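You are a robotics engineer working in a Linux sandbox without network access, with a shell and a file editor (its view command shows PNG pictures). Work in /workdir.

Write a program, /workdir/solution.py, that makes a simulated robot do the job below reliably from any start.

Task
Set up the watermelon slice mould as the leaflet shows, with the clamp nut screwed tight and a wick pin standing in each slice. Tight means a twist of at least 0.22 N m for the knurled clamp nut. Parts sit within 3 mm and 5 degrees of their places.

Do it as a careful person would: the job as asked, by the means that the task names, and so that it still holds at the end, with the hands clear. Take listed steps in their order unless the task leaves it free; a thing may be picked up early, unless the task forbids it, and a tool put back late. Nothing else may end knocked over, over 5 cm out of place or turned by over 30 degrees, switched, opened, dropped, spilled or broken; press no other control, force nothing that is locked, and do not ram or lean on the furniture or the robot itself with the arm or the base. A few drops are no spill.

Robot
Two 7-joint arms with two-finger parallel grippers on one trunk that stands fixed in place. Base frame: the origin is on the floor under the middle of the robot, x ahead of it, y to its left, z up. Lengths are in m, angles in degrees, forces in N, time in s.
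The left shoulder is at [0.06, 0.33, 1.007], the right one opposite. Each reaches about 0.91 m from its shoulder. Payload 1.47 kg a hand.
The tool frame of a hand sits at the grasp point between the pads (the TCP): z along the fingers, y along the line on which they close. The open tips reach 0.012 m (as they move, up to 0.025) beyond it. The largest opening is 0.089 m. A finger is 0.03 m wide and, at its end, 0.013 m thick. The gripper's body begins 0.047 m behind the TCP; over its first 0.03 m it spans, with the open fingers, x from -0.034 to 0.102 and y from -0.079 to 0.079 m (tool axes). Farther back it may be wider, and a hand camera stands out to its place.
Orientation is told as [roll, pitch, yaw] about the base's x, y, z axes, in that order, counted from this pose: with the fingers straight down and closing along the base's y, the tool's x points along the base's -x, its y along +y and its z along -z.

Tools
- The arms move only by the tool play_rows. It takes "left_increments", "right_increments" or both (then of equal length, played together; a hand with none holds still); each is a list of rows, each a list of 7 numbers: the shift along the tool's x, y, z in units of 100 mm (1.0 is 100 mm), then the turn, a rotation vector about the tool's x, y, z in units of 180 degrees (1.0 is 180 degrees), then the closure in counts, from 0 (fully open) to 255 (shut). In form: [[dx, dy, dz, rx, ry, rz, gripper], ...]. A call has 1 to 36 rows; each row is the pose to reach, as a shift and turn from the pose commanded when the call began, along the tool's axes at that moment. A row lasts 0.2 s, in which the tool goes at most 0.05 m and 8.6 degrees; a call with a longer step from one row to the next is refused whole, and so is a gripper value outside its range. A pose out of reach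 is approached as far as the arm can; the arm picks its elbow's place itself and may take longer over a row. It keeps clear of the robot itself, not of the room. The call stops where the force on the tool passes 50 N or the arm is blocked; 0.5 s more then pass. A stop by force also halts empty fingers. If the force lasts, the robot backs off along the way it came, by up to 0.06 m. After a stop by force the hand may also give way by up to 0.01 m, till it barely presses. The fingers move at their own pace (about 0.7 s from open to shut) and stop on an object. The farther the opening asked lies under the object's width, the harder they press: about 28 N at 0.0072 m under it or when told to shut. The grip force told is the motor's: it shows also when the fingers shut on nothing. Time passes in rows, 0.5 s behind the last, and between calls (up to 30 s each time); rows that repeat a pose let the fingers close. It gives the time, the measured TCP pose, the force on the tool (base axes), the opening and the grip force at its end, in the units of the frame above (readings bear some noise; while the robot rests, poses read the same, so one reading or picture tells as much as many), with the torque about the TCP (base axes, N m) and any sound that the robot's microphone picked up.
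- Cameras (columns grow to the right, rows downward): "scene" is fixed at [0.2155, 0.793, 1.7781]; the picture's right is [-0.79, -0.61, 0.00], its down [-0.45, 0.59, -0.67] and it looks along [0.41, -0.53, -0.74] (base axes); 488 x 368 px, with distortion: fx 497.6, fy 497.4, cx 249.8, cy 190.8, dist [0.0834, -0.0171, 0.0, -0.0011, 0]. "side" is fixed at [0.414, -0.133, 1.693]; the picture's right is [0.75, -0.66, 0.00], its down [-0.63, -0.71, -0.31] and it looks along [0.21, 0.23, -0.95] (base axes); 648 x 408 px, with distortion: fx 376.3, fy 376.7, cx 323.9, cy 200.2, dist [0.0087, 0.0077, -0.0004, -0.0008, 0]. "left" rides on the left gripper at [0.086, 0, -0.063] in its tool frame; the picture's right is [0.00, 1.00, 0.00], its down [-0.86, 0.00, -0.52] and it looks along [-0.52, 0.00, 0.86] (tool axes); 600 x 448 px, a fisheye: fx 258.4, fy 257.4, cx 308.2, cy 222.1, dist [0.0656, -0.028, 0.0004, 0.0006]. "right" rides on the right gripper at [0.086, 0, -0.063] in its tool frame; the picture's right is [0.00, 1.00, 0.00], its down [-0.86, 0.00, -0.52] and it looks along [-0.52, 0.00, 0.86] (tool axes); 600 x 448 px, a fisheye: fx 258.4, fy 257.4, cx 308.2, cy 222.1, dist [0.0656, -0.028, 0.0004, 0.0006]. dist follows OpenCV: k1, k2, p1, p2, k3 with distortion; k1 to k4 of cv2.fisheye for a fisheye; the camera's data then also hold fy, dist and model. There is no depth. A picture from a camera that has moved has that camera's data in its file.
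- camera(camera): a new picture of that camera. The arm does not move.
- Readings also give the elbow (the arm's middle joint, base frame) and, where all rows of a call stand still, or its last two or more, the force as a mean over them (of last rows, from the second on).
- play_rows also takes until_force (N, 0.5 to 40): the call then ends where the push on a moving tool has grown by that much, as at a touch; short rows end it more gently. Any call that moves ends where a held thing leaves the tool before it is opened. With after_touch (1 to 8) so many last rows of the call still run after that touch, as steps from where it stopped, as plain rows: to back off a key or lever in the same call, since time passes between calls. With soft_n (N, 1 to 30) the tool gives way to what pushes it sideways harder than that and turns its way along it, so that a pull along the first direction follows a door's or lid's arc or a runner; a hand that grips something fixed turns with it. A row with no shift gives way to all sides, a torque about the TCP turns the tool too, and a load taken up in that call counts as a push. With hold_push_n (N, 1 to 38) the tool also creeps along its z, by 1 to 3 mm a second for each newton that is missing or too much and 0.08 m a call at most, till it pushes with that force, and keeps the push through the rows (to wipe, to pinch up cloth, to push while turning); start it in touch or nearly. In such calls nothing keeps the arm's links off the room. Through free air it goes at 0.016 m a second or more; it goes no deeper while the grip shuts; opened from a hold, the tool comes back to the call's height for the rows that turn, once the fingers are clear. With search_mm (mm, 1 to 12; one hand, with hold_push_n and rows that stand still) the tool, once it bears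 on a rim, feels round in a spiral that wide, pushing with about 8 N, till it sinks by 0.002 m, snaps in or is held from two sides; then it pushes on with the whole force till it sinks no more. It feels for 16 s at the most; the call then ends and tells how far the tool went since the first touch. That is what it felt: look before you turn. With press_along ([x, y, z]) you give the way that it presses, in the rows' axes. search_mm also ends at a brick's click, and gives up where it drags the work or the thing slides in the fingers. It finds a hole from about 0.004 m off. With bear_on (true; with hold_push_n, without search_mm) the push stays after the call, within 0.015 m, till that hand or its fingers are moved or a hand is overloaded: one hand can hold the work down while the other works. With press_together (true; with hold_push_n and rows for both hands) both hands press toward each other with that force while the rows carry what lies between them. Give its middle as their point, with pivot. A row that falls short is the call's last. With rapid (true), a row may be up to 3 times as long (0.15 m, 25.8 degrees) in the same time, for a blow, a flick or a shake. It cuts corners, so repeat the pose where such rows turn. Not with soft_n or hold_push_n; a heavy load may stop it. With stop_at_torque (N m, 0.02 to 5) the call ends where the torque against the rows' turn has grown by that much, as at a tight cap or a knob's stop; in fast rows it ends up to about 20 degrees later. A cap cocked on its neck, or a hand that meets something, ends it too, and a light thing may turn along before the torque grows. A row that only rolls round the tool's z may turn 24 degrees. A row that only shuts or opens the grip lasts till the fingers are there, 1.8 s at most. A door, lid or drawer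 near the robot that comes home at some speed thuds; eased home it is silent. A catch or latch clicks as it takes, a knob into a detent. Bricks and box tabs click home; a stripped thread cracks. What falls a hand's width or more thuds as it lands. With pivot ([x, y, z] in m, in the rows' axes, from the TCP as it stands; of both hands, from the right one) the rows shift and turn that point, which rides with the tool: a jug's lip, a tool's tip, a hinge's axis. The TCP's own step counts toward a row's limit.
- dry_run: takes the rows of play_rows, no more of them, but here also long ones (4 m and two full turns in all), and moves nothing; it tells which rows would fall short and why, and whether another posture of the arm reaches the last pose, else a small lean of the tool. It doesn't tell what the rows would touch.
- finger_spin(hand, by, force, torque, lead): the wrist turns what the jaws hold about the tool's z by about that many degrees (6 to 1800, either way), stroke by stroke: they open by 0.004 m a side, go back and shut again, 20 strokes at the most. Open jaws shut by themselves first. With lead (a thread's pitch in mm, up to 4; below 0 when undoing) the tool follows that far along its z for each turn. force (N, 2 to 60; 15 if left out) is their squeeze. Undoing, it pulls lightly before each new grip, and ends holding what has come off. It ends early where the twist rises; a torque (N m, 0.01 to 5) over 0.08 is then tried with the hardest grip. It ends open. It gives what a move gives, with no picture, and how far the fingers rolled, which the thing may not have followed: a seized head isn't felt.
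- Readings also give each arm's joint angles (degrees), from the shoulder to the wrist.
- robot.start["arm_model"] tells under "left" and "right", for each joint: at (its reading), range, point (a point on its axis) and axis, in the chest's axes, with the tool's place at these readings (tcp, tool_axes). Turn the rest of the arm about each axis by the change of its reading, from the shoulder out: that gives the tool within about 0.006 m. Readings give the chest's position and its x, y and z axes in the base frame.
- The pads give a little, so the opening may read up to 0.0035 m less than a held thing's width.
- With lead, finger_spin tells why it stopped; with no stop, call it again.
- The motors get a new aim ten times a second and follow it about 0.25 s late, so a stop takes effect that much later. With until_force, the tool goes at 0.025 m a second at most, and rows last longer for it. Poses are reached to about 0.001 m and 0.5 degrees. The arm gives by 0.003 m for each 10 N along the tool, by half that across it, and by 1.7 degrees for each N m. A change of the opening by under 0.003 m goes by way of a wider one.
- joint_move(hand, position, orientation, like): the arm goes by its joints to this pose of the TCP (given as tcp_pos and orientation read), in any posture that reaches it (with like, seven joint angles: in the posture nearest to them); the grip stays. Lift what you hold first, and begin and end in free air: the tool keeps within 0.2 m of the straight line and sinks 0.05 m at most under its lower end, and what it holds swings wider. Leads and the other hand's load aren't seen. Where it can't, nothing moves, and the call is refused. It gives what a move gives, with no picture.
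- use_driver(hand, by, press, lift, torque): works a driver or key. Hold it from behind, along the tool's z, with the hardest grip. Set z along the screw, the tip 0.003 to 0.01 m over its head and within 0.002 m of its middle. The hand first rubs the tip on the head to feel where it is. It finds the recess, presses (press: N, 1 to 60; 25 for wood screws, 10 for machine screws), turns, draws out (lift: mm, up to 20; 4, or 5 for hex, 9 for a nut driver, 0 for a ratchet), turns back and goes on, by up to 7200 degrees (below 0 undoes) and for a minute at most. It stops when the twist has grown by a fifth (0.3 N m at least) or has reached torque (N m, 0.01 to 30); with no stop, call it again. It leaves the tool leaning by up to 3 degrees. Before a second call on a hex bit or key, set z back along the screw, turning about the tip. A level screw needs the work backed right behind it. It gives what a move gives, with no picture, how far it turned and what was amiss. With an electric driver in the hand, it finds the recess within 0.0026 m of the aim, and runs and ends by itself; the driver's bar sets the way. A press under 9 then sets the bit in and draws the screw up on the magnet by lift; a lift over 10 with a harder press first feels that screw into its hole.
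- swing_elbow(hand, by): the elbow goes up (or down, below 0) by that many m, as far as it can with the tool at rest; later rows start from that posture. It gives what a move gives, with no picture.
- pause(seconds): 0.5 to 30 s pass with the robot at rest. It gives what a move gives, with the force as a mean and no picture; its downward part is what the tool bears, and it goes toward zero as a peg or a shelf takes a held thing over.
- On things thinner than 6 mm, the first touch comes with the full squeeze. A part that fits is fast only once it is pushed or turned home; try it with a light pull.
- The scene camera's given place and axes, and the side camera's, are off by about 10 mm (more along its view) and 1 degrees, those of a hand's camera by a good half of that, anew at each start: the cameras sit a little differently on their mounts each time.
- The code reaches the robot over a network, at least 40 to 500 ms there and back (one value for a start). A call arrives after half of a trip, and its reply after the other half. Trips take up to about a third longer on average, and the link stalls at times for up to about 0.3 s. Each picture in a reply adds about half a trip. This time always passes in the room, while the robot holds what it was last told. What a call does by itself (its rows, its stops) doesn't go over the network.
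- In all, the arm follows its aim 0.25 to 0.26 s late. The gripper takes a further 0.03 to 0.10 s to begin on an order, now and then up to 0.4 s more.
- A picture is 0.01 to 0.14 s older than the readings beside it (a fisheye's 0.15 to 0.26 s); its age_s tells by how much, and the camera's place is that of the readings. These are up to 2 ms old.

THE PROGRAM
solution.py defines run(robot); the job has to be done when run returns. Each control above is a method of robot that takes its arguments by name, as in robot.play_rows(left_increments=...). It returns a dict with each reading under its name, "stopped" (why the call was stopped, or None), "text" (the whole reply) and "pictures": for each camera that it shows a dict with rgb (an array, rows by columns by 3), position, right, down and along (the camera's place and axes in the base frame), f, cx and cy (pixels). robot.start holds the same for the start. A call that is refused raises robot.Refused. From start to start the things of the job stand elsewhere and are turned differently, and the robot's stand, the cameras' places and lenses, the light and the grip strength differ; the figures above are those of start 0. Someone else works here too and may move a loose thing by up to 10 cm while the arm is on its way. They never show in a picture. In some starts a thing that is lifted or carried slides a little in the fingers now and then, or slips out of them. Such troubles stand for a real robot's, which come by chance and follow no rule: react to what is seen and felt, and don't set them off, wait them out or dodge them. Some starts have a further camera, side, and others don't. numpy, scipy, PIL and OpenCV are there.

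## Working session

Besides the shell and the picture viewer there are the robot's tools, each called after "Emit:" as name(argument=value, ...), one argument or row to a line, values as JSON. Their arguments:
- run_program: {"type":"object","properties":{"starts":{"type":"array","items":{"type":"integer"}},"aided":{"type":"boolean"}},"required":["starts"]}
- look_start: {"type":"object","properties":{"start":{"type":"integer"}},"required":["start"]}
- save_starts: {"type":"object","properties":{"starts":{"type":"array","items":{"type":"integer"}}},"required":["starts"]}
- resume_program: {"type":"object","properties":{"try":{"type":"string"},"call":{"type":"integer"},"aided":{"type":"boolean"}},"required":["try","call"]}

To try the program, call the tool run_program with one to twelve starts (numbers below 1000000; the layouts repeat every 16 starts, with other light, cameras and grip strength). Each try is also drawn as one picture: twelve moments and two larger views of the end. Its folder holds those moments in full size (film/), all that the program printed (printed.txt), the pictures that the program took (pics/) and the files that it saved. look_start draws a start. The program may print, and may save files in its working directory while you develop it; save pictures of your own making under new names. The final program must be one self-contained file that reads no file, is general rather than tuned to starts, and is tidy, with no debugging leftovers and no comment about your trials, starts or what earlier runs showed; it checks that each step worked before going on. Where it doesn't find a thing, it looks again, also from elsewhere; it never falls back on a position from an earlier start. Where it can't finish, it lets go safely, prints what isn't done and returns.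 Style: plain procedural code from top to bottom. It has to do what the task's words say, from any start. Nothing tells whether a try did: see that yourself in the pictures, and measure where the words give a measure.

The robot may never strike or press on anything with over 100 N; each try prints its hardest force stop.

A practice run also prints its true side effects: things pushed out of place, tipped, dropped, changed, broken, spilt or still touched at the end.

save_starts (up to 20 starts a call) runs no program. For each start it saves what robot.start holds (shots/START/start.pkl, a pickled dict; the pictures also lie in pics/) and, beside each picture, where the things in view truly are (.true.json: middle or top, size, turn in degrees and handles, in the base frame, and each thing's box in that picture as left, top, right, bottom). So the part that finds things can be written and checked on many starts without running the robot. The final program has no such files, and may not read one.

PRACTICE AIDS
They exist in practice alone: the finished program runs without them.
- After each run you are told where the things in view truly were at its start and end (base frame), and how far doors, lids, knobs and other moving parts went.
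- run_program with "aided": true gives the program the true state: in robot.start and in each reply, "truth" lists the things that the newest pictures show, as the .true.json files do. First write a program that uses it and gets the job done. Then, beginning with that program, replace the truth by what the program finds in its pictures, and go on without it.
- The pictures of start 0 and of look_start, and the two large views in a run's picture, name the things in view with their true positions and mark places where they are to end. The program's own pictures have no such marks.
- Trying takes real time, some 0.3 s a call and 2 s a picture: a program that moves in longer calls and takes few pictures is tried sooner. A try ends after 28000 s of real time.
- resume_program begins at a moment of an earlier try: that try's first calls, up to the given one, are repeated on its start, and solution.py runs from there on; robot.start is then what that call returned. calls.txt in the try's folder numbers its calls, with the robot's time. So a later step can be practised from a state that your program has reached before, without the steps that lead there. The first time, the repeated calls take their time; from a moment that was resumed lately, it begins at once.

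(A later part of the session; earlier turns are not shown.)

```bash
cd /workdir; cat src/5_job.py
```

```text
# ---------------------------------------------------------------- finding things

SEARCH_VIEWS = [(-8, -115), (0, 0), (-8, 115)]
END_FOR_END = pose_at(0.032 * UP, [180, 0, 0])


def nearer_hand(place):
    return min(SIDE, key=lambda hand: length(place - shoulder(hand)))


def survey():
    """Find the pan and calibrate the cameras on it. Returns the pictures taken."""
    rows = {}
    for hand in SIDE:
        AIM[hand], OPENING[hand] = FRAME[hand], WIDEST
        inward = np.clip(AIM[hand][1, 3], -0.3, 0.36) - AIM[hand][1, 3]
        rows[hand + "_increments"] = [row_to(hand, shifted(AIM[hand], [0, y, 0])) for y in np.linspace(0, inward, 9)]
    call("play_rows", **rows)
    for x, z in ((0.58, 0.98), (0.52, 1.03), (0.62, 1.02)):
        for hand in ("right", "left"):
            swing(hand, tool_at([x, 0.02 + 0.19 * SIDE[hand], z], [0, 32, 180 - 15 * SIDE[hand]]))
        call("pause", seconds=0.5)
        shots = [look(hand) for hand in SIDE]
        rough = search_rim(shots, np.array([0.7, 0.03, 0.79]), 0.25, np.arange(-0.08, 0.081, 0.008), 0.003)[1]
        dbg("rough", rough)  #dev
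        FRAME["pan"] = pose_at(rough - RIM_HEIGHT * UP)
        views = [view(hand, rough, *how) for hand in ("right", "left") for how in CALIBRATION_VIEWS]
        if calibrate(views, rough):
            FRAME["board"] = FRAME["pan"]
            FRAME["board"] = fit(views, BOARD, FRAME["pan"], STANDING)
            dbg("calibrated", FRAME["pan"][:3, 3], FRAME["board"][:3, 3], heading(FRAME["board"][:, 0]))  #dev
            return shots + views
    raise Setback("the pan was not found")


def look_round(place, distance):
    """Pictures of a place from three sides, taken with the hand clear of the wall and the leaflet."""
    hand, obstacles, shots = nearer_hand(place), obstacles_of(None), []
    for tilt, spin in SEARCH_VIEWS:
        pose = view_pose(hand, place, tilt, spin, distance)
        while clearance(obstacles, apply(pose, hand_pieces(0, WIDEST))) < 0.012:
            pose = shifted(pose, 0.03 * (apply(FRAME["board"], (-0.05, 0, 0.25)) - pose[:3, 3]))
        travel(hand, drawn_in(hand, pose))
        shots.append(look(hand))
    return shots


def settle(part, shots, pose):
    """Note a pose that was found. A part that stands on its end, or lies on its face, is set quite level."""
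    kind = part["kind"]
    floor = ground(height_map(part), middle_of(kind, pose))
    if kind == "core" and pose[:3, 2] @ (UP if abs(pose[2, 2]) > 0.9 else part["pose"][:3, 2]) < 0:
        pose = pose @ END_FOR_END
    if kind in ("core", "nut") and lean(pose) < 20 and abs(pose[2, 3] - floor) < 0.006:
        pose = fit(shots, part, pose_at([*pose[:2, 3], floor]), STANDING)
    if kind == "divider" and abs(pose[2, 1]) > 0.996 and abs(middle_of(kind, pose)[2] - floor) < 0.0035:
        pose = pose_at([*pose[:2, 3], floor + 0.001], [0, 90, heading(pose[:, 2])]) @ pose_at(angles=[0, 0, 90])
        pose = fit(shots, part, pose, STANDING, about=pose_at(middle_of(kind, pose)))
    note_pose(part, "room", pose)
    dbgpart("found", part)  #dev


def find(part, shots=None):
    """Search for a part: in the pictures given, round the place where it was last, then all over the board."""
    spots = [middle_of(part["kind"], part["pose"])] + [apply(FRAME["board"], (0.03, y, 0)) for y in (0, 0.25, -0.25)]
    for spot in spots:
        wide = shots or look_round(np.r_[spot[:2], FRAME["board"][2, 3]], 0.28)
        for place in sightings(wide, part):
            close = shots or look_round(place, 0.17)
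            pose, quality = (search_pin if part["kind"] == "pin" else search_pose)(close, part, place)
            dbg("search", part["kind"], place, quality)  #dev
            if quality > 0.5:
                return settle(part, close, pose)
        shots = None
    raise Setback(f"the {part['kind']} was not found")


def mislay(part):
    note_pose(part, "room", pose_of(part))
    part["on"] = None


def lose(part, reason):
    mislay(part)
    raise Setback(f"the {part['kind']} {reason}")


def support(shots, part, pose):
    """By how many points the visible outline of a part speaks for a pose, rather than against it."""
    counts, shares = matches(shots, part, pose).T
    dbg("  match", counts, shares)  #dev
    return counts @ (2 * shares - 1)


def update(part, shot, pose):
    """The pose of a part that is about to be taken, as a new picture shows it."""
    if part["on"] == "room":
        pose = fit([shot], part, pose, STANDING, about=pose_at(middle_of(part["kind"], pose)))
        if part["kind"] == "core" and lean(pose) < 5:
            pose = fit_core_face([shot], pose)
        seen = pose
    else:
        seen = fit([shot], part, pose, SLOTTED)
    if support([shot], part, seen) < -6:
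        lose(part, "is not where it was")
    note_pose(part, part["on"], pose)
    dbgpart("update", part, seen)  #dev
    return pose


def upside_down(core, shot):
    """Whether the core stands on its top. Once it has been turned over, its two ends are compared."""
    shine = bevel_shine(shot, pose_of(core))
    dbg("  shine", shine)  #dev
    if shine > core["shine"]:
        return False
    core.update(shine=0.9 * shine, pose=core["pose"] @ END_FOR_END)
    return True


# ---------------------------------------------------------------- moving a part

ENTRY = {"core": 0.028, "divider": 0.032, "nut": 0.0035, "pin": 0.01}   # how far over its seat a part meets the opening
ATTEMPTS = 16
NUDGES = [(0, 0), (1, 0), (0, 1), (-1, 0), (0, -1), (1, 1), (-1, 1), (-1, -1), (1, -1), (2, 0), (0, 2), (-2, 0), (0, -2)]


def backed_off(tool, distance):
    """The pose drawn back upward, in the plane of the pads."""
    way = UP - tool[2, 1] * tool[:3, 1]
    return shifted(tool, distance * way / length(way))


def holds_something(hand):
    return NOW[hand + "_grip_width"] > OPENING[hand] + 0.001


def close_on(part, plan, pose):
    """Feel down to the grasp and shut the fingers. Tells whether they hold the part."""
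    hand, hold, tool = plan["hand"], plan["hold"], pose @ plan["grasp"]
    if not move(hand, backed_off(tool, 0.008), until_force=8):
        move(hand, tool, step=0.003, rest=1, until_force=6)
    dbghand("at", hand)  #dev
    if (FRAME[hand] - tool)[2, 3] > 0.004:
        return False
    if hold["press"]:
        move(hand, backed_off(AIM[hand], -hold["press"]), rest=1)
        dbghand("pressed", hand)  #dev
    move(hand, opening=hold["shut"])
    dbghand("shut", hand)  #dev
    if not (holds_something(hand) and -0.004 < NOW[hand + "_grip_width"] - hold["width"] < 0.002):
        return False
    note_pose(part, hand, pose)
    part["pose"][1, 3] = inverse(plan["grasp"])[1, 3]
    return True


def take(part, plan):
    """Close the fingers on a part and lift it. Tells whether the plan still held."""
    hand, grasp, pose = plan["hand"], plan["grasp"], plan["start"]
    travel(hand, backed_off(pose @ grasp, 0.06), plan["hold"]["coming"])
    for closer in (True, False) if part["on"] == "room" else (False,):
        shot = look(hand)
        pose = update(part, shot, pose)
        change = inverse(plan["start"]) @ pose
        if length(change[:3, 3]) > 0.003 or abs(heading(change[:, 0])) > 8:
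            return False
        if closer and move(hand, backed_off(pose @ grasp, 0.03), rest=2, until_force=8):
            lose(part, "is in the way of the fingers")
    if part["kind"] == "core" and "seat" in plan and upside_down(part, shot):
        return False
    if not close_on(part, plan, pose):
        lose(part, "is not between the fingers")
    move(hand, shifted(AIM[hand], 0.021 * UP), step=0.007)
    dbgpart("lifted", part)  #dev
    return True


def drag(part):
    """Rest the finger tips on a part that cannot be grasped where it lies, and draw it away from there."""
    hand, touch, stroke = plan_drag(part)
    dbg("SHOVE", hand, angles_of(touch).round(), stroke)  #dev
    travel(hand, shifted(touch, 0.025 * UP), 0)
    mislay(part)
    move(hand, shifted(touch, -0.002 * UP), step=0.003, until_force=4)
    move(hand, shifted(AIM[hand], -0.002 * UP))
    move(hand, shifted(AIM[hand], stroke), step=0.004, until_force=6)
    move(hand, shifted(AIM[hand], 0.03 * UP), step=0.006)


def hand_over(part, giving, taking):
    giver, taker = giving["hand"], taking["hand"]
    go(giver, taking["start"] @ inverse(part["pose"]), height=carrying_height(part["kind"]))
    dbgpart("offered", part)  #dev
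    go(taker, backed_off(pose_of(part) @ taking["grasp"], 0.05), taking["hold"]["coming"])
    if not close_on(part, taking, pose_of(part)):
        move(taker, backed_off(AIM[taker], 0.05), opening=taking["hold"]["coming"], step=0.01)
        raise Setback(f"the {part['kind']} was not handed over")
    move(giver, opening=giving["hold"]["going"])
    move(giver, AIM[giver] @ pose_at(-0.06 * UP), step=0.02)
    park(giver)
    dbgpart("handed", part)  #dev


def lower(hand, goal, entry):
    """Go down till the part meets something, slowest at the opening. Returns the height left over the goal."""
    heights = [AIM[hand][2, 3] - goal[2, 3]]
    while heights[-1] > -0.004:
        heights.append(heights[-1] - (0.002 if -0.003 < heights[-1] - entry < 0.006 else 0.004))
    move(hand, *[shifted(goal, height * UP) for height in heights[1:]], rest=2, until_force=6)
    dbghand("down %.1f" % (1000 * (FRAME[hand] - goal)[2, 3]), hand)  #dev
    return (FRAME[hand] - goal)[2, 3]


def feel_in(hand, goal, entry):
    """Feel for the opening and lower the part into it. One that has slid in the fingers meets everything early."""
    ahead = level(heading(goal[:, 1]) + 90)
    height, misses = entry + 0.016, [entry, entry]
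    for x, y in NUDGES + NUDGES[:5]:
        aim, before = shifted(goal, 0.0015 * (x * ahead + y * np.cross(UP, ahead))), max(entry, np.median(misses))
        clear = shifted(AIM[hand], (goal[2, 3] + max(height, before) + 0.005 - AIM[hand][2, 3]) * UP)
        move(hand, clear, shifted(aim, (clear - goal)[2, 3] * UP))
        height = lower(hand, aim, entry)
        if height < before - min(0.005, 0.45 * entry):
            break
        misses.append(height)
        dbg("!! blocked")  #dev
    else:
        return False
    while 0.0015 < height < before - 0.001:
        aim = shifted(aim, (FRAME[hand] - aim)[:3, 3] * [1, 1, 0])
        before, height = height, lower(hand, aim, entry)
    return True


def let_go(plan):
    move(plan["hand"], opening=plan["hold"]["going"])
    move(plan["hand"], backed_off(AIM[plan["hand"]], 0.055), step=0.025, rest=2)


def put_in(part, plan):
    """Carry a part to its seat, feel it in and let go."""
    hand, kind = plan["hand"], part["kind"]
    seat = inverse(FRAME["pan"]) @ plan["end"]
    go(hand, shifted(plan["end"] @ inverse(part["pose"]), (ENTRY[kind] + 0.026) * UP), height=carrying_height(kind))
    track_pan(look(hand))
    dbgpan()  #dev
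    dbgpart("hover", part)  #dev
    if not feel_in(hand, FRAME["pan"] @ seat @ inverse(part["pose"]), ENTRY[kind]):
        raise Setback(f"the {kind} does not go in")
    dbgpart("in", part)  #dev
    part.update(on="pan", pose=seat)
    let_go(plan)


def spare_place(part, plan):
    """Where a held part can be set down: on the mat, turned as at either end of its way, or else where it was."""
    poses = [turned(pose, yaw * UP, np.zeros(3)) for pose in (plan["start"], plan["end"]) if pose is not None
             for yaw in range(0, 360, 30)]
    spare = plan_move(part, [(plan["hold"], plan["grasp"], 0)], None, resting_places(part, poses), [plan["hand"]])
    return spare["end"] if spare else plan["start"]


def put_down(part, plan, place):
    hand, goal = plan["hand"], place @ inverse(part["pose"])
    go(hand, shifted(goal, 0.025 * UP), height=carrying_height(part["kind"]))
    lower(hand, goal, 0)
    mislay(part)
    let_go(plan)


def in_seat(part, shots):
    """Whether the pictures show a part in its seat."""
    seat = FRAME["pan"] @ part["pose"]
    if part["kind"] == "pin":
        return any(pose is not None and lean(pose) < 10 for pose in (fit_pin(shot, seat) for shot in shots))
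    pose = fit(shots, part, seat, SEATED)
    dbgpart("seated", part, pose)  #dev
    dbg("  off", (pose - seat)[:3, 3] * 1000, lean(pose))  #dev
    return support(shots, part, pose) > 6 and length((pose - seat)[:3, 3]) < 0.003 and lean(pose) < 5


def check_seat(part, hand):
    """Make sure of a part that has been put in: from where the hand is, and in doubt from all round."""
    shot = look(hand)
    track_pan(shot)
    if not (in_seat(part, [shot]) or in_seat(part, look_round(middle_of(part["kind"], pose_of(part)), 0.17))):
        lose(part, "is not in its seat")


def carry_out(part, plan):
    """Move a part as planned. Tells whether that has brought it into its seat."""
    try:
        if not take(part, plan):
            return False
        if "then" in plan:
            hand_over(part, plan, plan["then"])
            plan = plan["then"]
        if "seat" in plan:
            put_in(part, plan)
            check_seat(part, plan["hand"])
        else:
            put_down(part, plan, spare_place(part, plan) if plan["end"] is None else plan["end"])
        return "seat" in plan
    except Setback as setback:
        print("Trying again:", setback)
        dbgtrouble(part)  #dev
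        withdraw(part, plan.get("then", plan) if part["on"] == OTHER[plan["hand"]] else plan)
        return False


def withdraw(part, plan):
    """After a setback: set down what is still held, and bring the hand up."""
    hand = plan["hand"]
    part["failed"].append((hand, plan["grasp"]))
    if part["on"] == hand and holds_something(hand):
        try:
            move(hand, raised(AIM[hand], carrying_height(part["kind"])), step=0.01)
            return put_down(part, plan, spare_place(part, plan))
        except Setback as setback:
            print("Not set down:", setback)
    if part["on"] == hand:
        mislay(part)
    move(hand, opening=plan["hold"]["coming"])
    move(hand, raised(AIM[hand], 0.13))


def install(part):
    """Bring a part to its seat, however often it has to be found and taken again."""
    for _ in range(ATTEMPTS):
        if part["on"] is None:
            find(part)
        seat = FRAME["pan"] @ part["seat"]
        if part["kind"] == "nut" and length((pose_of(part) - seat)[:3, 3] * [1, 1, 0.4]) < 0.005:
            return note_pose(part, "pan", seat)     # it may have caught the thread, and must not be pulled
        plan = choose_plan(part)
        dbgplan(part, plan)  #dev
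        if plan is None:
            drag(part)
        elif carry_out(part, plan):
            return
    raise Setback(f"a {part['kind']} could not be put in its place")


# ---------------------------------------------------------------- the clamp nut

PITCH = 0.00125
STROKE = 210
TWIST = 0.33


def roll(hand, by, sink=0.0, **stops):
    """Turn the tool about its own axis. Returns how far it turned."""
    start, shares = AIM[hand], np.linspace(0, 1, math.ceil(abs(by) / 22) + 1)[1:]
    closure, wrist = row_to(hand, start)[6], NOW[hand + "_joint angles"][6]
    rows = [[0, 0, float(10 * sink * share), 0, 0, float(by / 180 * share), closure] for share in shares]
    reply = call("play_rows", **{hand + "_increments": rows}, **stops)
    AIM[hand] = start @ pose_at(sink * UP, [0, 0, by])
    if reply["stopped"]:
        lose_aim()
        if "asked" not in reply["stopped"]:
            raise Setback(reply["stopped"])
        return min(by - 1, abs(NOW[hand + "_joint angles"][6] - wrist))
    return by


def tighten(nut):
    """Run the nut down stroke by stroke, then twist it while bearing on the pan. Tells whether it is tight."""
    knob = apply(pose_of(nut), 0.049 * UP)
    hand = nearer_hand(knob)
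    grip = tool_at(knob, [0, 0, bearing(hand, knob) + 180 + STROKE / 2])
    above, near, grip = (within_reach(hand, shifted(grip, z * UP), knob, 0.646) for z in (0.04, 0.012, 0))
    travel(hand, above, 0.044)
    move(hand, near, step=0.02)
    move(hand, grip, step=0.004, rest=1)
    for _ in range(14):
        move(hand, opening=0)
        by = roll(hand, STROKE, PITCH * STROKE / 360, stop_at_torque=0.12)
        dbghand("stroke %d" % by, hand)  #dev
        move(hand, opening=0.042)
        roll(hand, -max(by, 1))
        if by < STROKE:
            break
    idle = NOW[hand + "_moment"][2]
    move(hand, opening=0)
    move(hand, shifted(AIM[hand], -0.005 * UP), rest=3)
    twist = 0
    for _ in range(20):
        roll(hand, 1.5)
        twist = abs(NOW[hand + "_moment"][2] - idle)
        dbghand("twist %.2f" % twist, hand)  #dev
        if twist > TWIST:
            break
    move(hand, shifted(AIM[hand], 0.005 * UP), opening=0.044)
    move(hand, above, rest=2)
    nut["pose"] = pose_at(RIM_HEIGHT * UP)
    check_seat(nut, hand)
    dbgpan()  #dev
    return twist > TWIST


def fasten(nut):
    for _ in range(3):
        try:
            if tighten(nut):
                return
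        except Setback as setback:
            print("Trying again:", setback)
            for hand in SIDE:
                move(hand, opening=0.044)
                move(hand, raised(AIM[hand], 0.15))
            mislay(nut)
            install(nut)
    raise Setback("the nut does not get tight")


# ---------------------------------------------------------------- the wick pins

def pin_offsets(pins):
    """How far the top of each pin stands off the axis of its hole; None for a pin that is not seen."""
    middle = apply(FRAME["pan"], 0.065 * UP)
    offsets = [None] * len(pins)
    for spin in (0, 50, -50):
        shot = view(nearer_hand(middle), middle, 0, spin, 0.15)
        track_pan(shot)
        for i, pin in enumerate(pins):
            pose = fit_pin(shot, pose_of(pin)) if offsets[i] is None else None
            if pose is not None:
                offsets[i] = (apply(pose, 0.06 * UP) - apply(pose_of(pin), 0.06 * UP)) * [1, 1, 0]
        if all(offset is not None for offset in offsets):
            break
    return offsets


def right_pin(pin, offset):
    """Rest the finger tips on the head of a pin and draw it upright, till its shaft bears on the far side of the hole."""
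    hand, touch = plan_touch(pin, apply(pose_of(pin), 0.06 * UP) + offset)
    stroke = -offset * (1 + 0.0021 / length(offset))
    park(OTHER[hand])
    go(hand, shifted(touch, 0.006 * UP), 0, height=0.115, rest=1)
    way = [(0, 4), (0, 2), (0, 1), (0, -1.8), (0, -1.8), (0.33, -1.8), (0.67, -1.8), *[(1, -1.8)] * 3,
           (1, -0.9), (1, 0.5), (1, 3), (1, 8)]
    move(hand, *[shifted(touch, share * stroke + height / 1000 * UP) for share, height in way])


def stand_pins_up(pins):
    """The pins are loose in their holes. Right the one that leans most, till all stand within about four degrees."""
    for attempt in range(60):
        offsets = pin_offsets(pins)
        dbgpins(offsets)  #dev
        missing = [pin for pin, offset in zip(pins, offsets) if offset is None]
        for pin in missing:
            mislay(pin)
            install(pin)
        if not missing:
            pin, offset = max(zip(pins, offsets), key=lambda pair: length(pair[1]))
            if length(offset) < min(0.0039, 0.0034 + 0.00002 * attempt):
                return
            right_pin(pin, offset)
    raise Setback("not all pins stand upright")


# ---------------------------------------------------------------- the job

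def run(robot):
    robot = dbgwrap(robot)  #dev
    ROBOT["link"], FRAME["room"] = robot, np.eye(4)
    read(robot.start)
    PARTS[:] = [dict(kind=kind, seat=seat, failed=[], on="board" if kind in STORES else None,
                     pose=STORES[kind][i] if kind in STORES else np.eye(4))
                for kind in SEATS for i, seat in enumerate(SEATS[kind])]
    core, dividers, nut, pins = PARTS[0], PARTS[1:7], PARTS[7], PARTS[8:]
    core["shine"] = 0.065
    undone = ["seating the core", "slotting the dividers", "tightening the nut", "standing the wick pins"]
    try:
        shots = survey()
        find(core, shots)
        find(nut, shots)
        install(core)
        undone.pop(0)
        for divider in dividers:
            install(divider)
        undone.pop(0)
        install(nut)
        fasten(nut)
        undone.pop(0)
        for pin in pins:
            install(pin)
        stand_pins_up(pins)
        print("The mould is set up.")
    except Setback as setback:
        print(f"Stopped, since {setback}. Not done: {', '.join(undone)}.")
    for hand in SIDE if "pan" in FRAME else ():
        try:
            park(hand)
        except Setback as setback:
            print(f"The {hand} hand is not parked: {setback}")
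    dbgend()  #dev
```

```bash
cd /workdir; cat src/2_camera.py
```

```text
# ---------------------------------------------------------------- the hand cameras

CAMERA_AT = np.array([0.086, 0, -0.063])
CAMERA_AXES = np.array([[0, -0.8556, -0.5176], [1, 0, 0], [0, -0.5176, 0.8556]])
MOUNT = {hand: np.zeros(6) for hand in SIDE}    # shift (m) and turn (rad) of each camera on its hand
BALANCE = {hand: np.ones(3) for hand in SIDE}   # gains that take the colour cast out


def look(hand):
    """A picture, with all that is needed to use it later."""
    picture = ROBOT["link"].camera(camera=hand)["pictures"][hand]
    shot = dict(picture, hand=hand, tool=FRAME[hand], rgb=picture["rgb"].astype(np.float32))
    shot["clear"] = clear_view(shot, NOW[hand + "_grip_width"])
    return shot


def camera_of(shot):
    """Place and axes of the camera."""
    mount = MOUNT[shot["hand"]]
    axes = shot["tool"][:3, :3] @ CAMERA_AXES @ cv2.Rodrigues(mount[3:])[0]
    return apply(shot["tool"], CAMERA_AT + mount[:3]), axes


def lens(shot, angle):
    return np.polyval([*shot["dist"][3::-1], 1], angle * angle)


def project(shot, points):
    eye, axes = camera_of(shot)
    x, y, z = np.moveaxis((points - eye) @ axes, -1, 0)
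    off_axis = np.hypot(x, y) + 1e-12
    angle = np.minimum(np.arctan2(off_axis, z), 1.45)
    scale = angle * lens(shot, angle) / off_axis
    return np.stack([shot["cx"] + shot["f"] * scale * x, shot["cy"] + shot["fy"] * scale * y], -1)


def rays(shot, pixels):
    """Lines of sight, in the camera's axes."""
    x, y = (pixels[..., 0] - shot["cx"]) / shot["f"], (pixels[..., 1] - shot["cy"]) / shot["fy"]
    angle = radius = np.hypot(x, y) + 1e-12
    for _ in range(6):
        angle = radius / lens(shot, angle)
    return np.stack([x / radius * np.sin(angle), y / radius * np.sin(angle), np.cos(angle)], -1)


def meet_level(shot, sight, z):
    eye, axes = camera_of(shot)
    way = sight @ axes.T
    return eye + way * (z - eye[2]) / way[:, 2:]


def sample(image, pixels):
    where = np.resize(pixels, (pixels.size // 512 + 1, 256, 2)).astype(np.float32)
    values = cv2.remap(image, where, None, cv2.INTER_LINEAR).reshape(-1, *image.shape[2:])
    return values[:pixels.size // 2].reshape(pixels.shape[:-1] + image.shape[2:])


def paint(image, pixels, value):
    cv2.fillConvexPoly(image, cv2.convexHull(np.round(pixels * 8).astype(np.int32)), value, shift=3)


def tip_reach(opening):
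    """How far the finger tips stand out beyond the TCP."""
    return np.interp(opening, [0.033, 0.046, 0.067, 0.089], [0.025, 0.0233, 0.0193, 0.012])


def clear_view(shot, opening):
    """1 where the picture shows the room, 0 on the gripper and outside the lens."""
    v, u = np.indices(shot["rgb"].shape[:2])
    clear = (np.hypot(u - shot["cx"], v - shot["cy"]) < 1.12 * shot["f"]).astype(np.float32)
    clear[:2] = clear[-2:] = 0
    pad, tip = opening / 2, tip_reach(opening)
    finger = [box((-0.016, 0.016), (pad - 0.0005, pad + 0.009), (tip - 0.039, tip + 0.001), 0.01),
              box((-0.01, 0.01), (pad, pad + 0.015), (tip - 0.039, tip + 0.001), 0.01),
              box((-0.021, 0.021), (pad - 0.002, pad + 0.024), (tip - 0.05, tip - 0.027), 0.01),
              box((-0.022, 0.022), (pad - 0.004, pad + 0.045), (-0.06, tip - 0.042), 0.01)]
    body = box((-0.03, 0.034), (-0.075, 0.075), (-0.06, -0.046), 0.01)
    for piece in [body] + finger + [points * [1, -1, 1] for points in finger]:
        paint(clear, project(shot, apply(shot["tool"], piece)), 0)
    return clear


def view_pose(hand, target, tilt, spin, distance, aside=0.0):
    """A tool pose whose camera has the target in front of it."""
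    sight = CAMERA_AXES @ [aside, -0.2, 1]
    pose = tool_at((0, 0, 0), [0, tilt, bearing(hand, target) + 180 + spin])
    pose = shifted(pose, target - apply(pose, CAMERA_AT + distance * sight / length(sight)))
    return raised(within_reach(hand, pose, target, 0.625), 0.1)


def view(hand, target, *how):
    travel(hand, view_pose(hand, target, *how))
    return look(hand)


# ---------------------------------------------------------------- the pan

RIM_RADIUS, RIM_HEIGHT, PAN_FLOOR = 0.0772, 0.047, 0.015
GLARE = {"rim": 0.0}    # how much larger the bright rim looks than it is
MAT_COLOUR = np.array([0.82, 1.0, 0.92])
CALIBRATION_VIEWS = [(35, -95, 0.19), (5, -60, 0.17), (10, 0, 0.26, 0.45), (8, 0, 0.19, -0.45), (35, 95, 0.19)]


def level_grid(middle, half, step):
    across = np.arange(-round(half / step), round(half / step) + 1) * step
    return middle + grid(across, across, [0.0])[:, :, 0]


def rings(middle, angles, radii):
    return middle + np.array([level(a) for a in angles])[:, None] * np.asarray(radii)[:, None]


def ring_scores(shot, image, places, step, radius, faint):
    """How well a bright disc of this radius, round each place of a level grid, fits an image."""
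    pixels = project(shot, places)
    slopes = np.gradient(cv2.GaussianBlur(sample(image, pixels), (0, 0), 1.2))
    weight = sample(shot["clear"], pixels) / (np.hypot(*slopes) + faint)
    around = level_grid(np.zeros(3), radius + 3 * step, step)
    distance = length(around, axis=2) + 1e-9
    ring = np.exp(-0.5 * ((distance - radius) / step) ** 2)
    return -sum(cv2.filter2D(slopes[i] * weight, -1, ring * around[..., i] / distance / ring.sum(),
                             borderType=cv2.BORDER_CONSTANT) for i in (0, 1))


def search_rim(shots, middle, half, heights, step):
    """Score and middle of the best rim near a place. Several pictures may disagree a little."""
    best = (-1.0, middle)
    for height in heights:
        places = level_grid(middle + height * UP, half + RIM_RADIUS, step)
        scores = [ring_scores(shot, np.log(shot["rgb"].min(2) + 20), places, step, RIM_RADIUS, 0.02) for shot in shots]
        score = np.mean([ndimage.maximum_filter(s, 3 * len(shots) - 2) for s in scores], 0)
        if score.max() > best[0]:
            best = score.max(), places.reshape(-1, 3)[score.argmax()]
    return best


def slot_heading(shot, middle, near):
    """The heading of the pan, within 30 degrees of near, from the six slots in its wall."""
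    angles = near + np.arange(0, 360, 0.5)
    pixels = project(shot, rings(middle, angles, np.linspace(0.071, 0.073, 4)))
    pale = np.log(sample(shot["rgb"].min(2), pixels).mean(1) + 20)
    seen = ndimage.gaussian_filter1d(sample(shot["clear"], pixels).min(1), 8, mode="wrap") > 0.97
    dip = ndimage.gaussian_filter1d(pale, 10, mode="wrap") - ndimage.gaussian_filter1d(pale, 2, mode="wrap")
    return angles[np.clip(dip * seen, 0, 0.15).reshape(6, -1).sum(0).argmax()] - 30


def rim_edge(shot, middle, reach):
    """Lines of sight to the outer edge of the rim."""
    pixels = project(shot, rings(middle, range(0, 360, 3), RIM_RADIUS + np.arange(-reach, reach, 0.0001)))
    colours = sample(shot["rgb"], pixels)
    fall = -ndimage.gaussian_filter1d(colours.min(2), 5, axis=1, order=1, mode="nearest")
    line, at = np.arange(len(fall)), fall.argmax(1)
    inner = colours[line, np.maximum(at - 12, 0)]
    good = (at > 4) & (at < fall.shape[1] - 5) & (fall[line, at] > 0.9) & (inner.min(1) > 0.72 * inner.max(1))
    good &= sample(shot["clear"], pixels).min(1) > 0.99
    return rays(shot, pixels[line, at][good])


def rim_slots(shot, middle, yaw, reach):
    """Lines of sight to the middles of the wall slots, and their angles in the pan."""
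    across = np.arange(-reach - 0.006, reach + 0.006, 0.0001)[:, None, None]
    found, angles = [], []
    for angle in range(30, 360, 60):
        strip = rings(middle, [yaw + angle], np.linspace(0.0712, 0.0724, 4)) + across * level(yaw + angle + 90)
        pixels = project(shot, strip)
        pale = sample(shot["rgb"].min(2), pixels).mean(1)
        slope = ndimage.gaussian_filter1d(pale, 4, order=1, mode="nearest")
        pair = np.minimum(-slope[:-46], slope[46:])
        at = pair.argmax() + 23
        if pair.max() < 0.5 or sample(shot["clear"], pixels).min() < 0.99 or not 45 < at < len(pale) - 45:
            continue
        dark = pale[at - 15:at + 15].min()
        sides = [np.flatnonzero(run <= dark + 0.6 * (np.median(run[-12:]) - dark))
                 for run in (pale[at:at + 45], pale[at:at - 45:-1])]
        if all(len(side) for side in sides) and 25 < sides[0][-1] + sides[1][-1] < 68:
            found.append(pixels[at + (sides[0][-1] - sides[1][-1]) // 2].mean(0))
            angles.append(angle)
    return rays(shot, np.reshape(found, (-1, 2))), np.array(angles)


def rim_marks(shot, middle, yaw, reach):
    return (rim_edge(shot, middle, reach), *rim_slots(shot, middle, yaw, reach))


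def rim_misfit(shot, marks, middle, yaw):
    edge, slots = (meet_level(shot, sight, middle[2]) - middle for sight in marks[:2])
    angles = np.radians(yaw + marks[2])
    return np.r_[(length(edge, axis=1) - RIM_RADIUS - GLARE["rim"]) / 0.0006,
                 (slots[:, 1] * np.cos(angles) - slots[:, 0] * np.sin(angles)) / 0.0004]


def calibrate(shots, rough):
    """Work out where the pan is and how the cameras sit, from pictures of its rim."""
    def misfit(x):
        MOUNT.update(left=x[:6], right=x[6:12])
        GLARE["rim"] = x[16]
        parts = [rim_misfit(shot, found, x[12:15], math.degrees(x[15])) for shot, found in zip(shots, marks)]
        return np.concatenate(parts + [x[:12] / 0.011, [x[16] / 0.0002]])

    middles = [search_rim([shot], rough, 0.03, np.arange(-0.03, 0.031, 0.005), 0.0015)[1] for shot in shots]
    yaw = np.median([slot_heading(shot, middle, 0) for shot, middle in zip(shots, middles)])
    marks = [rim_marks(shot, middle, yaw, 0.004) for shot, middle in zip(shots, middles)]
    x = np.r_[np.zeros(12), np.median(middles, 0), math.radians(yaw), 0]
    for _ in range(3):
        x = least_squares(misfit, x, loss="soft_l1", x_scale=1e-3).x
        errors = misfit(x)
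        marks = [rim_marks(shot, x[12:15], math.degrees(x[15]), 0.002) for shot in shots]
    FRAME["pan"] = pose_at(x[12:15] - RIM_HEIGHT * UP, [0, 0, math.degrees(x[15])])
    for hand in SIDE:
        mat = apply(FRAME["pan"], box((0.11, 0.19), (-0.25, 0.25), (0, 0), 0.01))
        colours = np.vstack([sample(shot["rgb"], project(shot, mat))[sample(shot["clear"], project(shot, mat)) > 0.99]
                             for shot in shots if shot["hand"] == hand])
        BALANCE[hand] = MAT_COLOUR / np.median(colours / (colours[:, 1:2] + 1e-6), 0)
    return (np.abs(errors) < 0.7).sum() > 70 * len(shots)


def track_pan(shot):
    """Follow the pan, which lies loose on the board. Tells whether it was seen."""
    middle, yaw = apply(FRAME["pan"], RIM_HEIGHT * UP), heading(FRAME["pan"][:, 0])
    for search in (0, 0.12):
        if search:
            score, middle = search_rim([shot], middle, search, [0], 0.0015)
            yaw = slot_heading(shot, middle, yaw)
            if score < 0.4:
                break
        x = np.zeros(3)
        for reach in (0.004, 0.002):
            marks = rim_marks(shot, middle + [x[0], x[1], 0], yaw + x[2], reach)
            fit = least_squares(lambda x: np.r_[rim_misfit(shot, marks, middle + [x[0], x[1], 0], yaw + x[2]),
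                                                x / [0.002, 0.002, 0.6]],
                                x, loss="cauchy", f_scale=0.7, x_scale=[1e-3, 1e-3, 1])
            x = fit.x
        if (np.abs(fit.fun) < 0.8).sum() > 30:
            FRAME["pan"] = pose_at(middle + [x[0], x[1], -RIM_HEIGHT], [0, 0, yaw + x[2]])
            return True
    return False
```

```bash
cd /workdir; cat src/3_things.py
```

```text
# ---------------------------------------------------------------- the things of the job

# Convex pieces. The first piece of a part is the one that shows its colour best.
SHAPES = {
    "core": [cylinder(0.0167, 0, 0.032)],
    "divider": [box((-0.03, 0.03), (-0.001, 0.001), (0, 0.032)), box((-0.012, 0.012), (-0.001, 0.001), (0.032, 0.048))],
    "nut": [cylinder(0.016, 0.02, 0.038), cylinder(0.019, 0, 0.003), cylinder(0.008, 0.003, 0.02)],
    "pin": [cylinder(0.006, 0.049, 0.06)],
    "board": [box((-0.02, 0.06), (0.11, 0.32), (0, 0.0145)), box((-0.065, 0.025), (-0.286, -0.144), (0, 0.019))],
}
DESK = -0.009
ROUND_THE_BOARD = [
    box((-0.5, 0.6), (-0.8, 0.8), (DESK, DESK)),
    box((-0.105, 0.205), (-0.35, 0.35), (DESK, 0)),
    box((-0.6, 0.6), (-0.8, -0.57), (0, 0.6)),      # the wall beside the desk
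    *[box((0.23 + 0.012 * k, 0.5), (-0.4, 0.4), (0, 0.012 + 0.021 * k)) for k in range(12)],    # the leaflet
]
PAN_PIECES = [
    cylinder(0.075, 0, PAN_FLOOR), cylinder(0.006, 0, 0.058),
    *[rings(RIM_HEIGHT * UP, [a, a + 15], [0.0703, 0.0778]).reshape(-1, 3) for a in range(0, 360, 15)],
]
STORES = {
    "divider": [pose_at((0.02, 0.125 + 0.036 * k, 0)) for k in range(6)],
    "pin": [pose_at((x, y, 0)) for y in (-0.16, -0.215, -0.27) for x in (0.01, -0.05)],
}
SEATS = {
    "core": [pose_at(PAN_FLOOR * UP, [0, 0, 30])],
    "divider": [pose_at(0.0425 * level(a) + PAN_FLOOR * UP, [0, 0, a]) for a in (270, 330, 30, 90, 210, 150)],
    "nut": [pose_at(0.0547 * UP)],
    "pin": [pose_at(0.048 * level(a) + 0.005 * UP) for a in (60, 120, 0, 180, 300, 240)],
}
BOARD = {"kind": "board"}
PARTS = []      # each has its kind and seat, the frame that it is on, its pose in that frame, and the grasps that failed


def pose_of(part):
    return FRAME[part["on"]] @ part["pose"]


def note_pose(part, frame, pose):
    part.update(on=frame, pose=inverse(FRAME[frame]) @ pose)


def middle_of(kind, pose):
    return apply(pose, SHAPES[kind][0].mean(0))


def pieces_of(kind, pose):
    return [apply(pose, piece) for piece in SHAPES[kind]]


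def surroundings(part):
    """The convex pieces of everything that lies on the desk, but for this part."""
    pieces = [apply(FRAME["board"], piece) for piece in ROUND_THE_BOARD]
    pieces += [apply(FRAME["pan"], piece) for piece in PAN_PIECES]
    if part is not BOARD:
        pieces += pieces_of("board", FRAME["board"])
    for other in PARTS:
        if other is not part and other["on"] in ("pan", "board", "room"):
            pieces += pieces_of(other["kind"], pose_of(other))
    return pieces


def map_cell(points):
    return (points[..., :2] - [0.1, -0.9]) / 0.0015


def height_map(part):
    heights = np.zeros((1200, 800), np.float32)
    for piece in sorted(surroundings(part), key=lambda piece: piece[:, 2].max()):
        paint(heights, map_cell(piece), float(piece[:, 2].max()))
    return heights


def ground(heights, points):
    cell = np.clip(np.round(map_cell(points)).astype(int), 0, [799, 1199])
    return heights[cell[..., 1], cell[..., 0]]


def in_sight(shot, points, heights):
    way = camera_of(shot)[0] - points
    way /= length(way, axis=-1, keepdims=True)
    seen = sample(shot["clear"], project(shot, points)) > 0.99
    for distance in np.r_[0.002:0.04:0.002, 0.04:0.1:0.003]:
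        probe = points + distance * way
        seen &= probe[..., 2] > ground(heights, probe)
    return seen


# ---------------------------------------------------------------- seeing parts

# How far a pose may be off: three shifts, then three turns.
STANDING = np.array([0.006, 0.006, 0, 0, 0, 6])
SLOTTED = np.array([0.0002, 0.0002, 0.0001, 3, 3, 0.2])
SEATED = np.array([0.0005, 0.0005, 0.002, 3, 3, 1])
ANYHOW = np.array([0.01, 0.01, 0.01, 20, 20, 20])


def belonging(shot, kind):
    """For each pixel, from 0 to 1, how clearly it has the colour of this kind of thing."""
    if kind not in shot:
        r, g, b = np.moveaxis(np.log(cv2.GaussianBlur(shot["rgb"], (0, 0), 0.7) * BALANCE[shot["hand"]] + 8), 2, 0)
        red, yellow = r - g, g - b
        dark = np.percentile(g[shot["clear"] > 0], 70) - g
        margins = {"core": [(red - yellow - 0.22) / 0.25],
                   "divider": [(yellow - red - 0.52) / 0.35, (0.04 - red) / 0.15],
                   "pin": [(yellow - 0.6) / 0.35, (red + 0.04) / 0.15],
                   "nut": [(dark - 0.45) / 0.25, (0.15 - abs(red)) / 0.08, (0.17 - abs(yellow)) / 0.08],
                   "board": [(red - 0.05) / 0.2, (yellow - 0.15) / 0.15, (0.7 - yellow) / 0.2]}[kind]
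        shot[kind] = np.clip(0.5 + np.min(margins, 0), 0, 1).astype(np.float32)
    return shot[kind]


def contour(shot, piece):
    """Points all round the outline of a convex piece, as the camera sees it."""
    eye, axes = camera_of(shot)
    local = (piece - eye) @ axes
    order = cv2.convexHull(np.float32(1000 * local[:, :2] / np.maximum(local[:, 2:], 0.01)), returnPoints=False)[:, 0]
    corners = piece[np.r_[order, order[0]]]
    along = np.r_[0, np.cumsum(length(np.diff(project(shot, corners), axis=0), axis=1))]
    marks = np.linspace(0, along[-1], max(8, round(along[-1] / 1.5)), endpoint=False)
    return np.stack([np.interp(marks, along, corners[:, i]) for i in range(3)], -1)


def silhouette(shot, pieces):
    mask = np.zeros(shot["clear"].shape, np.float32)
    for piece in pieces:
        paint(mask, project(shot, contour(shot, piece)), 1)
    return mask


def look_alikes(shot, part):
    """Where the picture shows other known parts of the same kind."""
    others = [other for other in PARTS if other["kind"] == part["kind"] and other is not part and other["on"]]
    mask = silhouette(shot, [piece for other in others for piece in pieces_of(other["kind"], pose_of(other))])
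    return cv2.dilate(mask, np.ones((3, 3)))


def outline_edges(shot, kind, pose, heights, others, reach):
    """Visible points of a part's outline, their outward directions, and how far out the picture has the edge."""
    pieces = pieces_of(kind, pose)
    loops = [contour(shot, piece) for piece in pieces]
    along = np.vstack([np.roll(project(shot, loop), -1, 0) - np.roll(project(shot, loop), 1, 0) for loop in loops])
    outward = along[:, ::-1] * [1, -1] / (length(along, axis=1, keepdims=True) + 1e-9)
    points = np.vstack(loops)
    outside = project(shot, points) + 2.5 * outward
    usable = (sample(silhouette(shot, pieces) + others, outside) < 0.5) & (sample(shot["clear"], outside) > 0.99)
    usable &= in_sight(shot, points, heights)
    points, outward = points[usable], outward[usable]
    offsets = np.arange(-reach - 2, reach + 2.1, 0.2)
    pixels = project(shot, points)[:, None] + offsets[:, None] * outward[:, None]
    ends = -5 * ndimage.gaussian_filter1d(sample(belonging(shot, kind), pixels), 4, 1, 1, mode="nearest")
    ends *= ndimage.minimum_filter1d(sample(shot["clear"], pixels), 15, 1) * (np.abs(offsets) <= reach + 0.5)
    rough = offsets[(ends * (1 - 0.5 * np.abs(offsets) / (reach + 2))).argmax(1)]
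    sharpness = length(ndimage.gaussian_filter1d(sample(shot["rgb"], pixels), 3, 1, 1, mode="nearest"), axis=2)
    edge = offsets[(sharpness * np.exp(-0.5 * ((offsets - rough[:, None]) / 1.3) ** 2)).argmax(1)]
    return points, outward, np.where(ends.max(1) > 0.1, edge, np.nan)


def matches(shots, part, pose):
    """For each picture: the visible points of the outline, and the share of them that it bears out."""
    heights = height_map(part)
    edges = [outline_edges(shot, part["kind"], pose, heights, look_alikes(shot, part), 3)[2] for shot in shots]
    return np.array([(len(edge), (np.abs(edge) < 1.3).sum() / max(1, len(edge))) for edge in edges])


def fit(shots, part, pose, spread, reaches=(10, 5, 3, 2), about=None):
    """The pose near this one whose outline fits the pictures best. The spread is in the axes of about."""
    def changed(x):
        return about @ pose_at(x[:3] * spread[:3], x[3:] * spread[3:]) @ inverse(about) @ pose

    def misfit(x):
        now = changed(x)
        errors = np.concatenate([((project(shot, apply(now, points)) - pixels) * outward).sum(1)
                                 for shot, points, outward, pixels in edges]) / tolerance
        return np.r_[np.sign(errors) * np.sqrt(np.log1p(errors ** 2)) * 0.5, x]

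    about = pose if about is None else about
    heights, others, x = height_map(part), [look_alikes(shot, part) for shot in shots], np.zeros(6)
    for reach in reaches:
        edges, tolerance = [], 0.3 * reach
        for shot, mask in zip(shots, others):
            points, outward, edge = outline_edges(shot, part["kind"], changed(x), heights, mask, reach)
            points, outward, edge = (values[np.isfinite(edge)] for values in (points, outward, edge))
            edges.append((shot, apply(inverse(changed(x)), points), outward,
                          project(shot, points) + edge[:, None] * outward))
        x = least_squares(misfit, x, max_nfev=6).x
    return changed(x)


def fit_pin(shot, upright):
    """The pose of a pin that leans in its hole, from the bright top of its head; None if that is not seen."""
    r, g, b = np.moveaxis(shot["rgb"] * BALANCE[shot["hand"]], 2, 0)
    places = level_grid(apply(upright, 0.059 * UP), 0.017, 0.0002)
    scores = ring_scores(shot, np.float32(np.minimum(r, g) - 0.7 * b), places, 0.0002, 0.006, 15)
    top = places.reshape(-1, 3)[scores.argmax()]
    if scores.max() < 0.17:
        return None
    return turned(upright, np.degrees(np.cross(UP, top - upright[:3, 3]) / 0.06), upright[:3, 3])


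def fit_core_face(shots, pose):
    """The pose of the core from the grooves and the bore in its top face."""
    face = level_grid(0.032 * UP, 0.018, 0.0006).reshape(-1, 3)
    face = face[length(face[:, :2], axis=1) < 0.018]
    spokes = face @ np.array([level(a) for a in range(0, 360, 30)]).T
    groove = ((spokes[:, ::2] > 0.0123) & (np.abs(np.roll(spokes, 3, 1)[:, ::2]) < 0.0021)).any(1)
    solid = ~groove & (spokes[:, 1::2].max(1) > 0.0066) & (length(face[:, :2], axis=1) < 0.0165)
    redness = [cv2.GaussianBlur(shot["rgb"][..., 0] - shot["rgb"][..., 1], (0, 0), 0.7) for shot in shots]

    def misfit(x):
        points = apply(pose @ pose_at([x[0] / 1000, x[1] / 1000, 0], [0, 0, x[2]]), face)
        seen = [sample(image, project(shot, points)) for shot, image in zip(shots, redness)]
        return np.concatenate([(s - s.mean()) / (s.std() + 1) - (solid - solid.mean()) / solid.std() for s in seen])

    x = min(([0, 0, yaw] for yaw in range(-30, 30, 3)), key=lambda x: length(misfit(x)))
    x = minimize(lambda x: length(misfit(x)), x, method="Nelder-Mead",
                 options={"initial_simplex": x + np.diag([1, 1, 3, 0])[:, :3], "xatol": 0.03}).x
    return pose @ pose_at([x[0] / 1000, x[1] / 1000, 0], [0, 0, x[2]])


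def bevel_shine(shot, pose):
    """How much the edges of the core's upper face shine. Its top end is bevelled; its foot is plain."""
    red = np.log(cv2.GaussianBlur(shot["rgb"][..., 0], (0, 0), 0.7) + 8)
    ridges = cv2.morphologyEx(red, cv2.MORPH_TOPHAT, cv2.getStructuringElement(cv2.MORPH_ELLIPSE, (5, 5)))
    face = apply(pose, rings(0.032 * UP, range(0, 360, 2), np.arange(0.0065, 0.0135, 0.0004)))
    return np.percentile(sample(ridges, project(shot, face)), 99)


def evidence(shots, part, points):
    """For each point: the pictures that show the part's colour there, less twice those that show none."""
    heights = height_map(part)
    coloured, known = [], []
    for shot in shots:
        pixels, others = project(shot, points), look_alikes(shot, part)
        image = cv2.dilate(belonging(shot, part["kind"]), np.ones((3, 3))) * shot["clear"]
        known.append(sample(cv2.dilate(others, np.ones((3, 3))), pixels) > 0.5)
        coloured.append((sample(image, pixels) > 0.5) & ~known[-1])
    likely = (np.sum(coloured, 0) >= min(2, len(shots))) & (points[..., 2] > ground(heights, points) - 0.001)
    score = np.full(likely.shape, -2.0)
    score[likely] = sum(np.where(yes[likely], 1, -2.0 * ~unsure[likely]) * in_sight(shot, points[likely], heights)
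                        for shot, yes, unsure in zip(shots, coloured, known))
    return score


def sightings(shots, part):
    """Places on the desk where the pictures agree on the part's colour, the clearest first."""
    points = apply(FRAME["board"], grid(np.arange(-0.14, 0.24, 0.004), np.arange(-0.56, 0.44, 0.004),
                                        np.arange(DESK + 0.001, 0.075, 0.0045)))
    score = evidence(shots, part, points)
    labels, count = ndimage.label(score >= 2, np.ones((3, 3, 3)))
    blobs = sorted(range(1, count + 1), key=lambda i: -((score[labels == i] - 1) ** 2).sum())
    return [np.average(points[labels == i], 0, (score[labels == i] - 1) ** 2) for i in blobs[:4]]


def fit_quality(shots, part, pose):
    """From 0 to 1: how well a pose explains both the edges and the colour in the pictures."""
    counts, shares = matches(shots, part, pose).T
    inside = near = 1e-9
    for shot in shots:
        mask = cv2.dilate(silhouette(shot, pieces_of(part["kind"], pose)), np.ones((3, 3)))
        colour = (belonging(shot, part["kind"]) > 0.7) * shot["clear"] * (1 - look_alikes(shot, part))
        inside += (colour * mask).sum()
        near += (colour * cv2.dilate(mask, np.ones((21, 21)))).sum()
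    return counts @ shares / (counts.sum() + 20) * inside / near


def search_pose(shots, part, place):
    """The pose of a part that stands, leans or lies about this place, and its quality."""
    kind, across = part["kind"], np.arange(-0.05, 0.0501, 0.002)
    cloud = place + grid(across, across, across)
    score = evidence(shots, part, cloud)
    body = np.vstack([piece.mean(0) + (piece - piece.mean(0)) * share
                      for piece in SHAPES[kind] for share in (0.3, 0.6, 0.9)]) - SHAPES[kind][0].mean(0)
    spots = np.argwhere(score >= max(2, 0.6 * score.max()))
    spots = spots[::len(spots) // 250 + 1]
    guesses = []
    for tilt in range(0, 181 if len(spots) else 0, 15):
        for yaw in np.linspace(0, 360, max(1, round(20 * math.sin(math.radians(tilt)))), endpoint=False):
            for spin in range(0, 180, 15) if kind == "divider" else [0]:
                pose = pose_at(angles=[0, tilt, yaw]) @ pose_at(angles=[0, 0, spin])
                cells = np.clip(spots[:, None] + np.round(apply(pose, body) / 0.002).astype(int), 0, len(across) - 1)
                worth = score[tuple(cells.T)].mean(0)
                spot = cloud[tuple(spots[worth.argmax()])]
                guesses.append((worth.max(), shifted(pose, spot - middle_of(kind, pose))))
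    tried, best = [], (None, 0.0)
    for _, pose in sorted(guesses, key=lambda guess: -guess[0]):
        if len(tried) < 10 and all(length((pose - other)[:3, :3]) > 0.55 for other in tried):
            tried.append(pose)
            pose = fit(shots, part, pose, ANYHOW, (8, 5, 3), pose_at(middle_of(kind, pose)))
            best = max(best, (pose, fit_quality(shots, part, pose)), key=lambda found: found[1])
    return best


def shaft_scores(shots, part, head, ways):
    """From 0 to 1: how clearly the pictures show a thin shaft that runs from the head in each direction."""
    heights, score, weight = height_map(part), 0, 12
    points = head + ways[:, None] * np.linspace(0.008, 0.054, 24)[:, None]
    for shot in shots:
        image = np.log(cv2.GaussianBlur(shot["rgb"], (0, 0), 0.6) + 15)
        across = np.cross(ways[:, None], points - camera_of(shot)[0])
        across *= 0.003 / (length(across, axis=2, keepdims=True) + 1e-9)
        left, middle, right = (sample(image, project(shot, points + side * across)) for side in (-1, 0, 1))
        ridge = length(middle - (left + right) / 2, axis=2) - length(left - right, axis=2) / 2
        seen = in_sight(shot, points, heights) & (sample(belonging(shot, "pin"), project(shot, points)) < 0.5)
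        score, weight = score + (np.tanh(ridge / 0.3) * seen).sum(1), weight + seen.sum(1)
    return score / weight * (points[:, -1, 2] > ground(heights, points[:, -1]) - 0.001)


def search_pin(shots, part, place):
    """The pose of a pin whose head is about this place, and its quality."""
    pose = pose_at(place - 0.0545 * UP)
    ways = np.array([-pose_at(angles=[0, tilt, yaw])[:3, 2] for tilt in range(1, 180, 3)
                     for yaw in np.arange(0, 360, 3 / math.sin(math.radians(tilt)))])
    for _ in range(3):
        pose = fit(shots, part, pose, ANYHOW * [1, 1, 1, 0, 0, 0])
        head = middle_of("pin", pose)
        scores = shaft_scores(shots, part, head, ways)
        way = ways[scores.argmax()]
        pose = pose_at(head + 0.0545 * way, [0, math.degrees(math.acos(-way[2])), heading(-way)])
        ways = way + level_grid(np.zeros(3), 0.1, 0.008).reshape(-1, 3) @ pose[:3, :3].T
        ways /= length(ways, axis=1, keepdims=True)
    dbg("  pin", scores.max(), fit_quality(shots, part, pose))  #dev
    return pose, min(2.5 * scores.max(), 1.5 * fit_quality(shots, part, pose))
```

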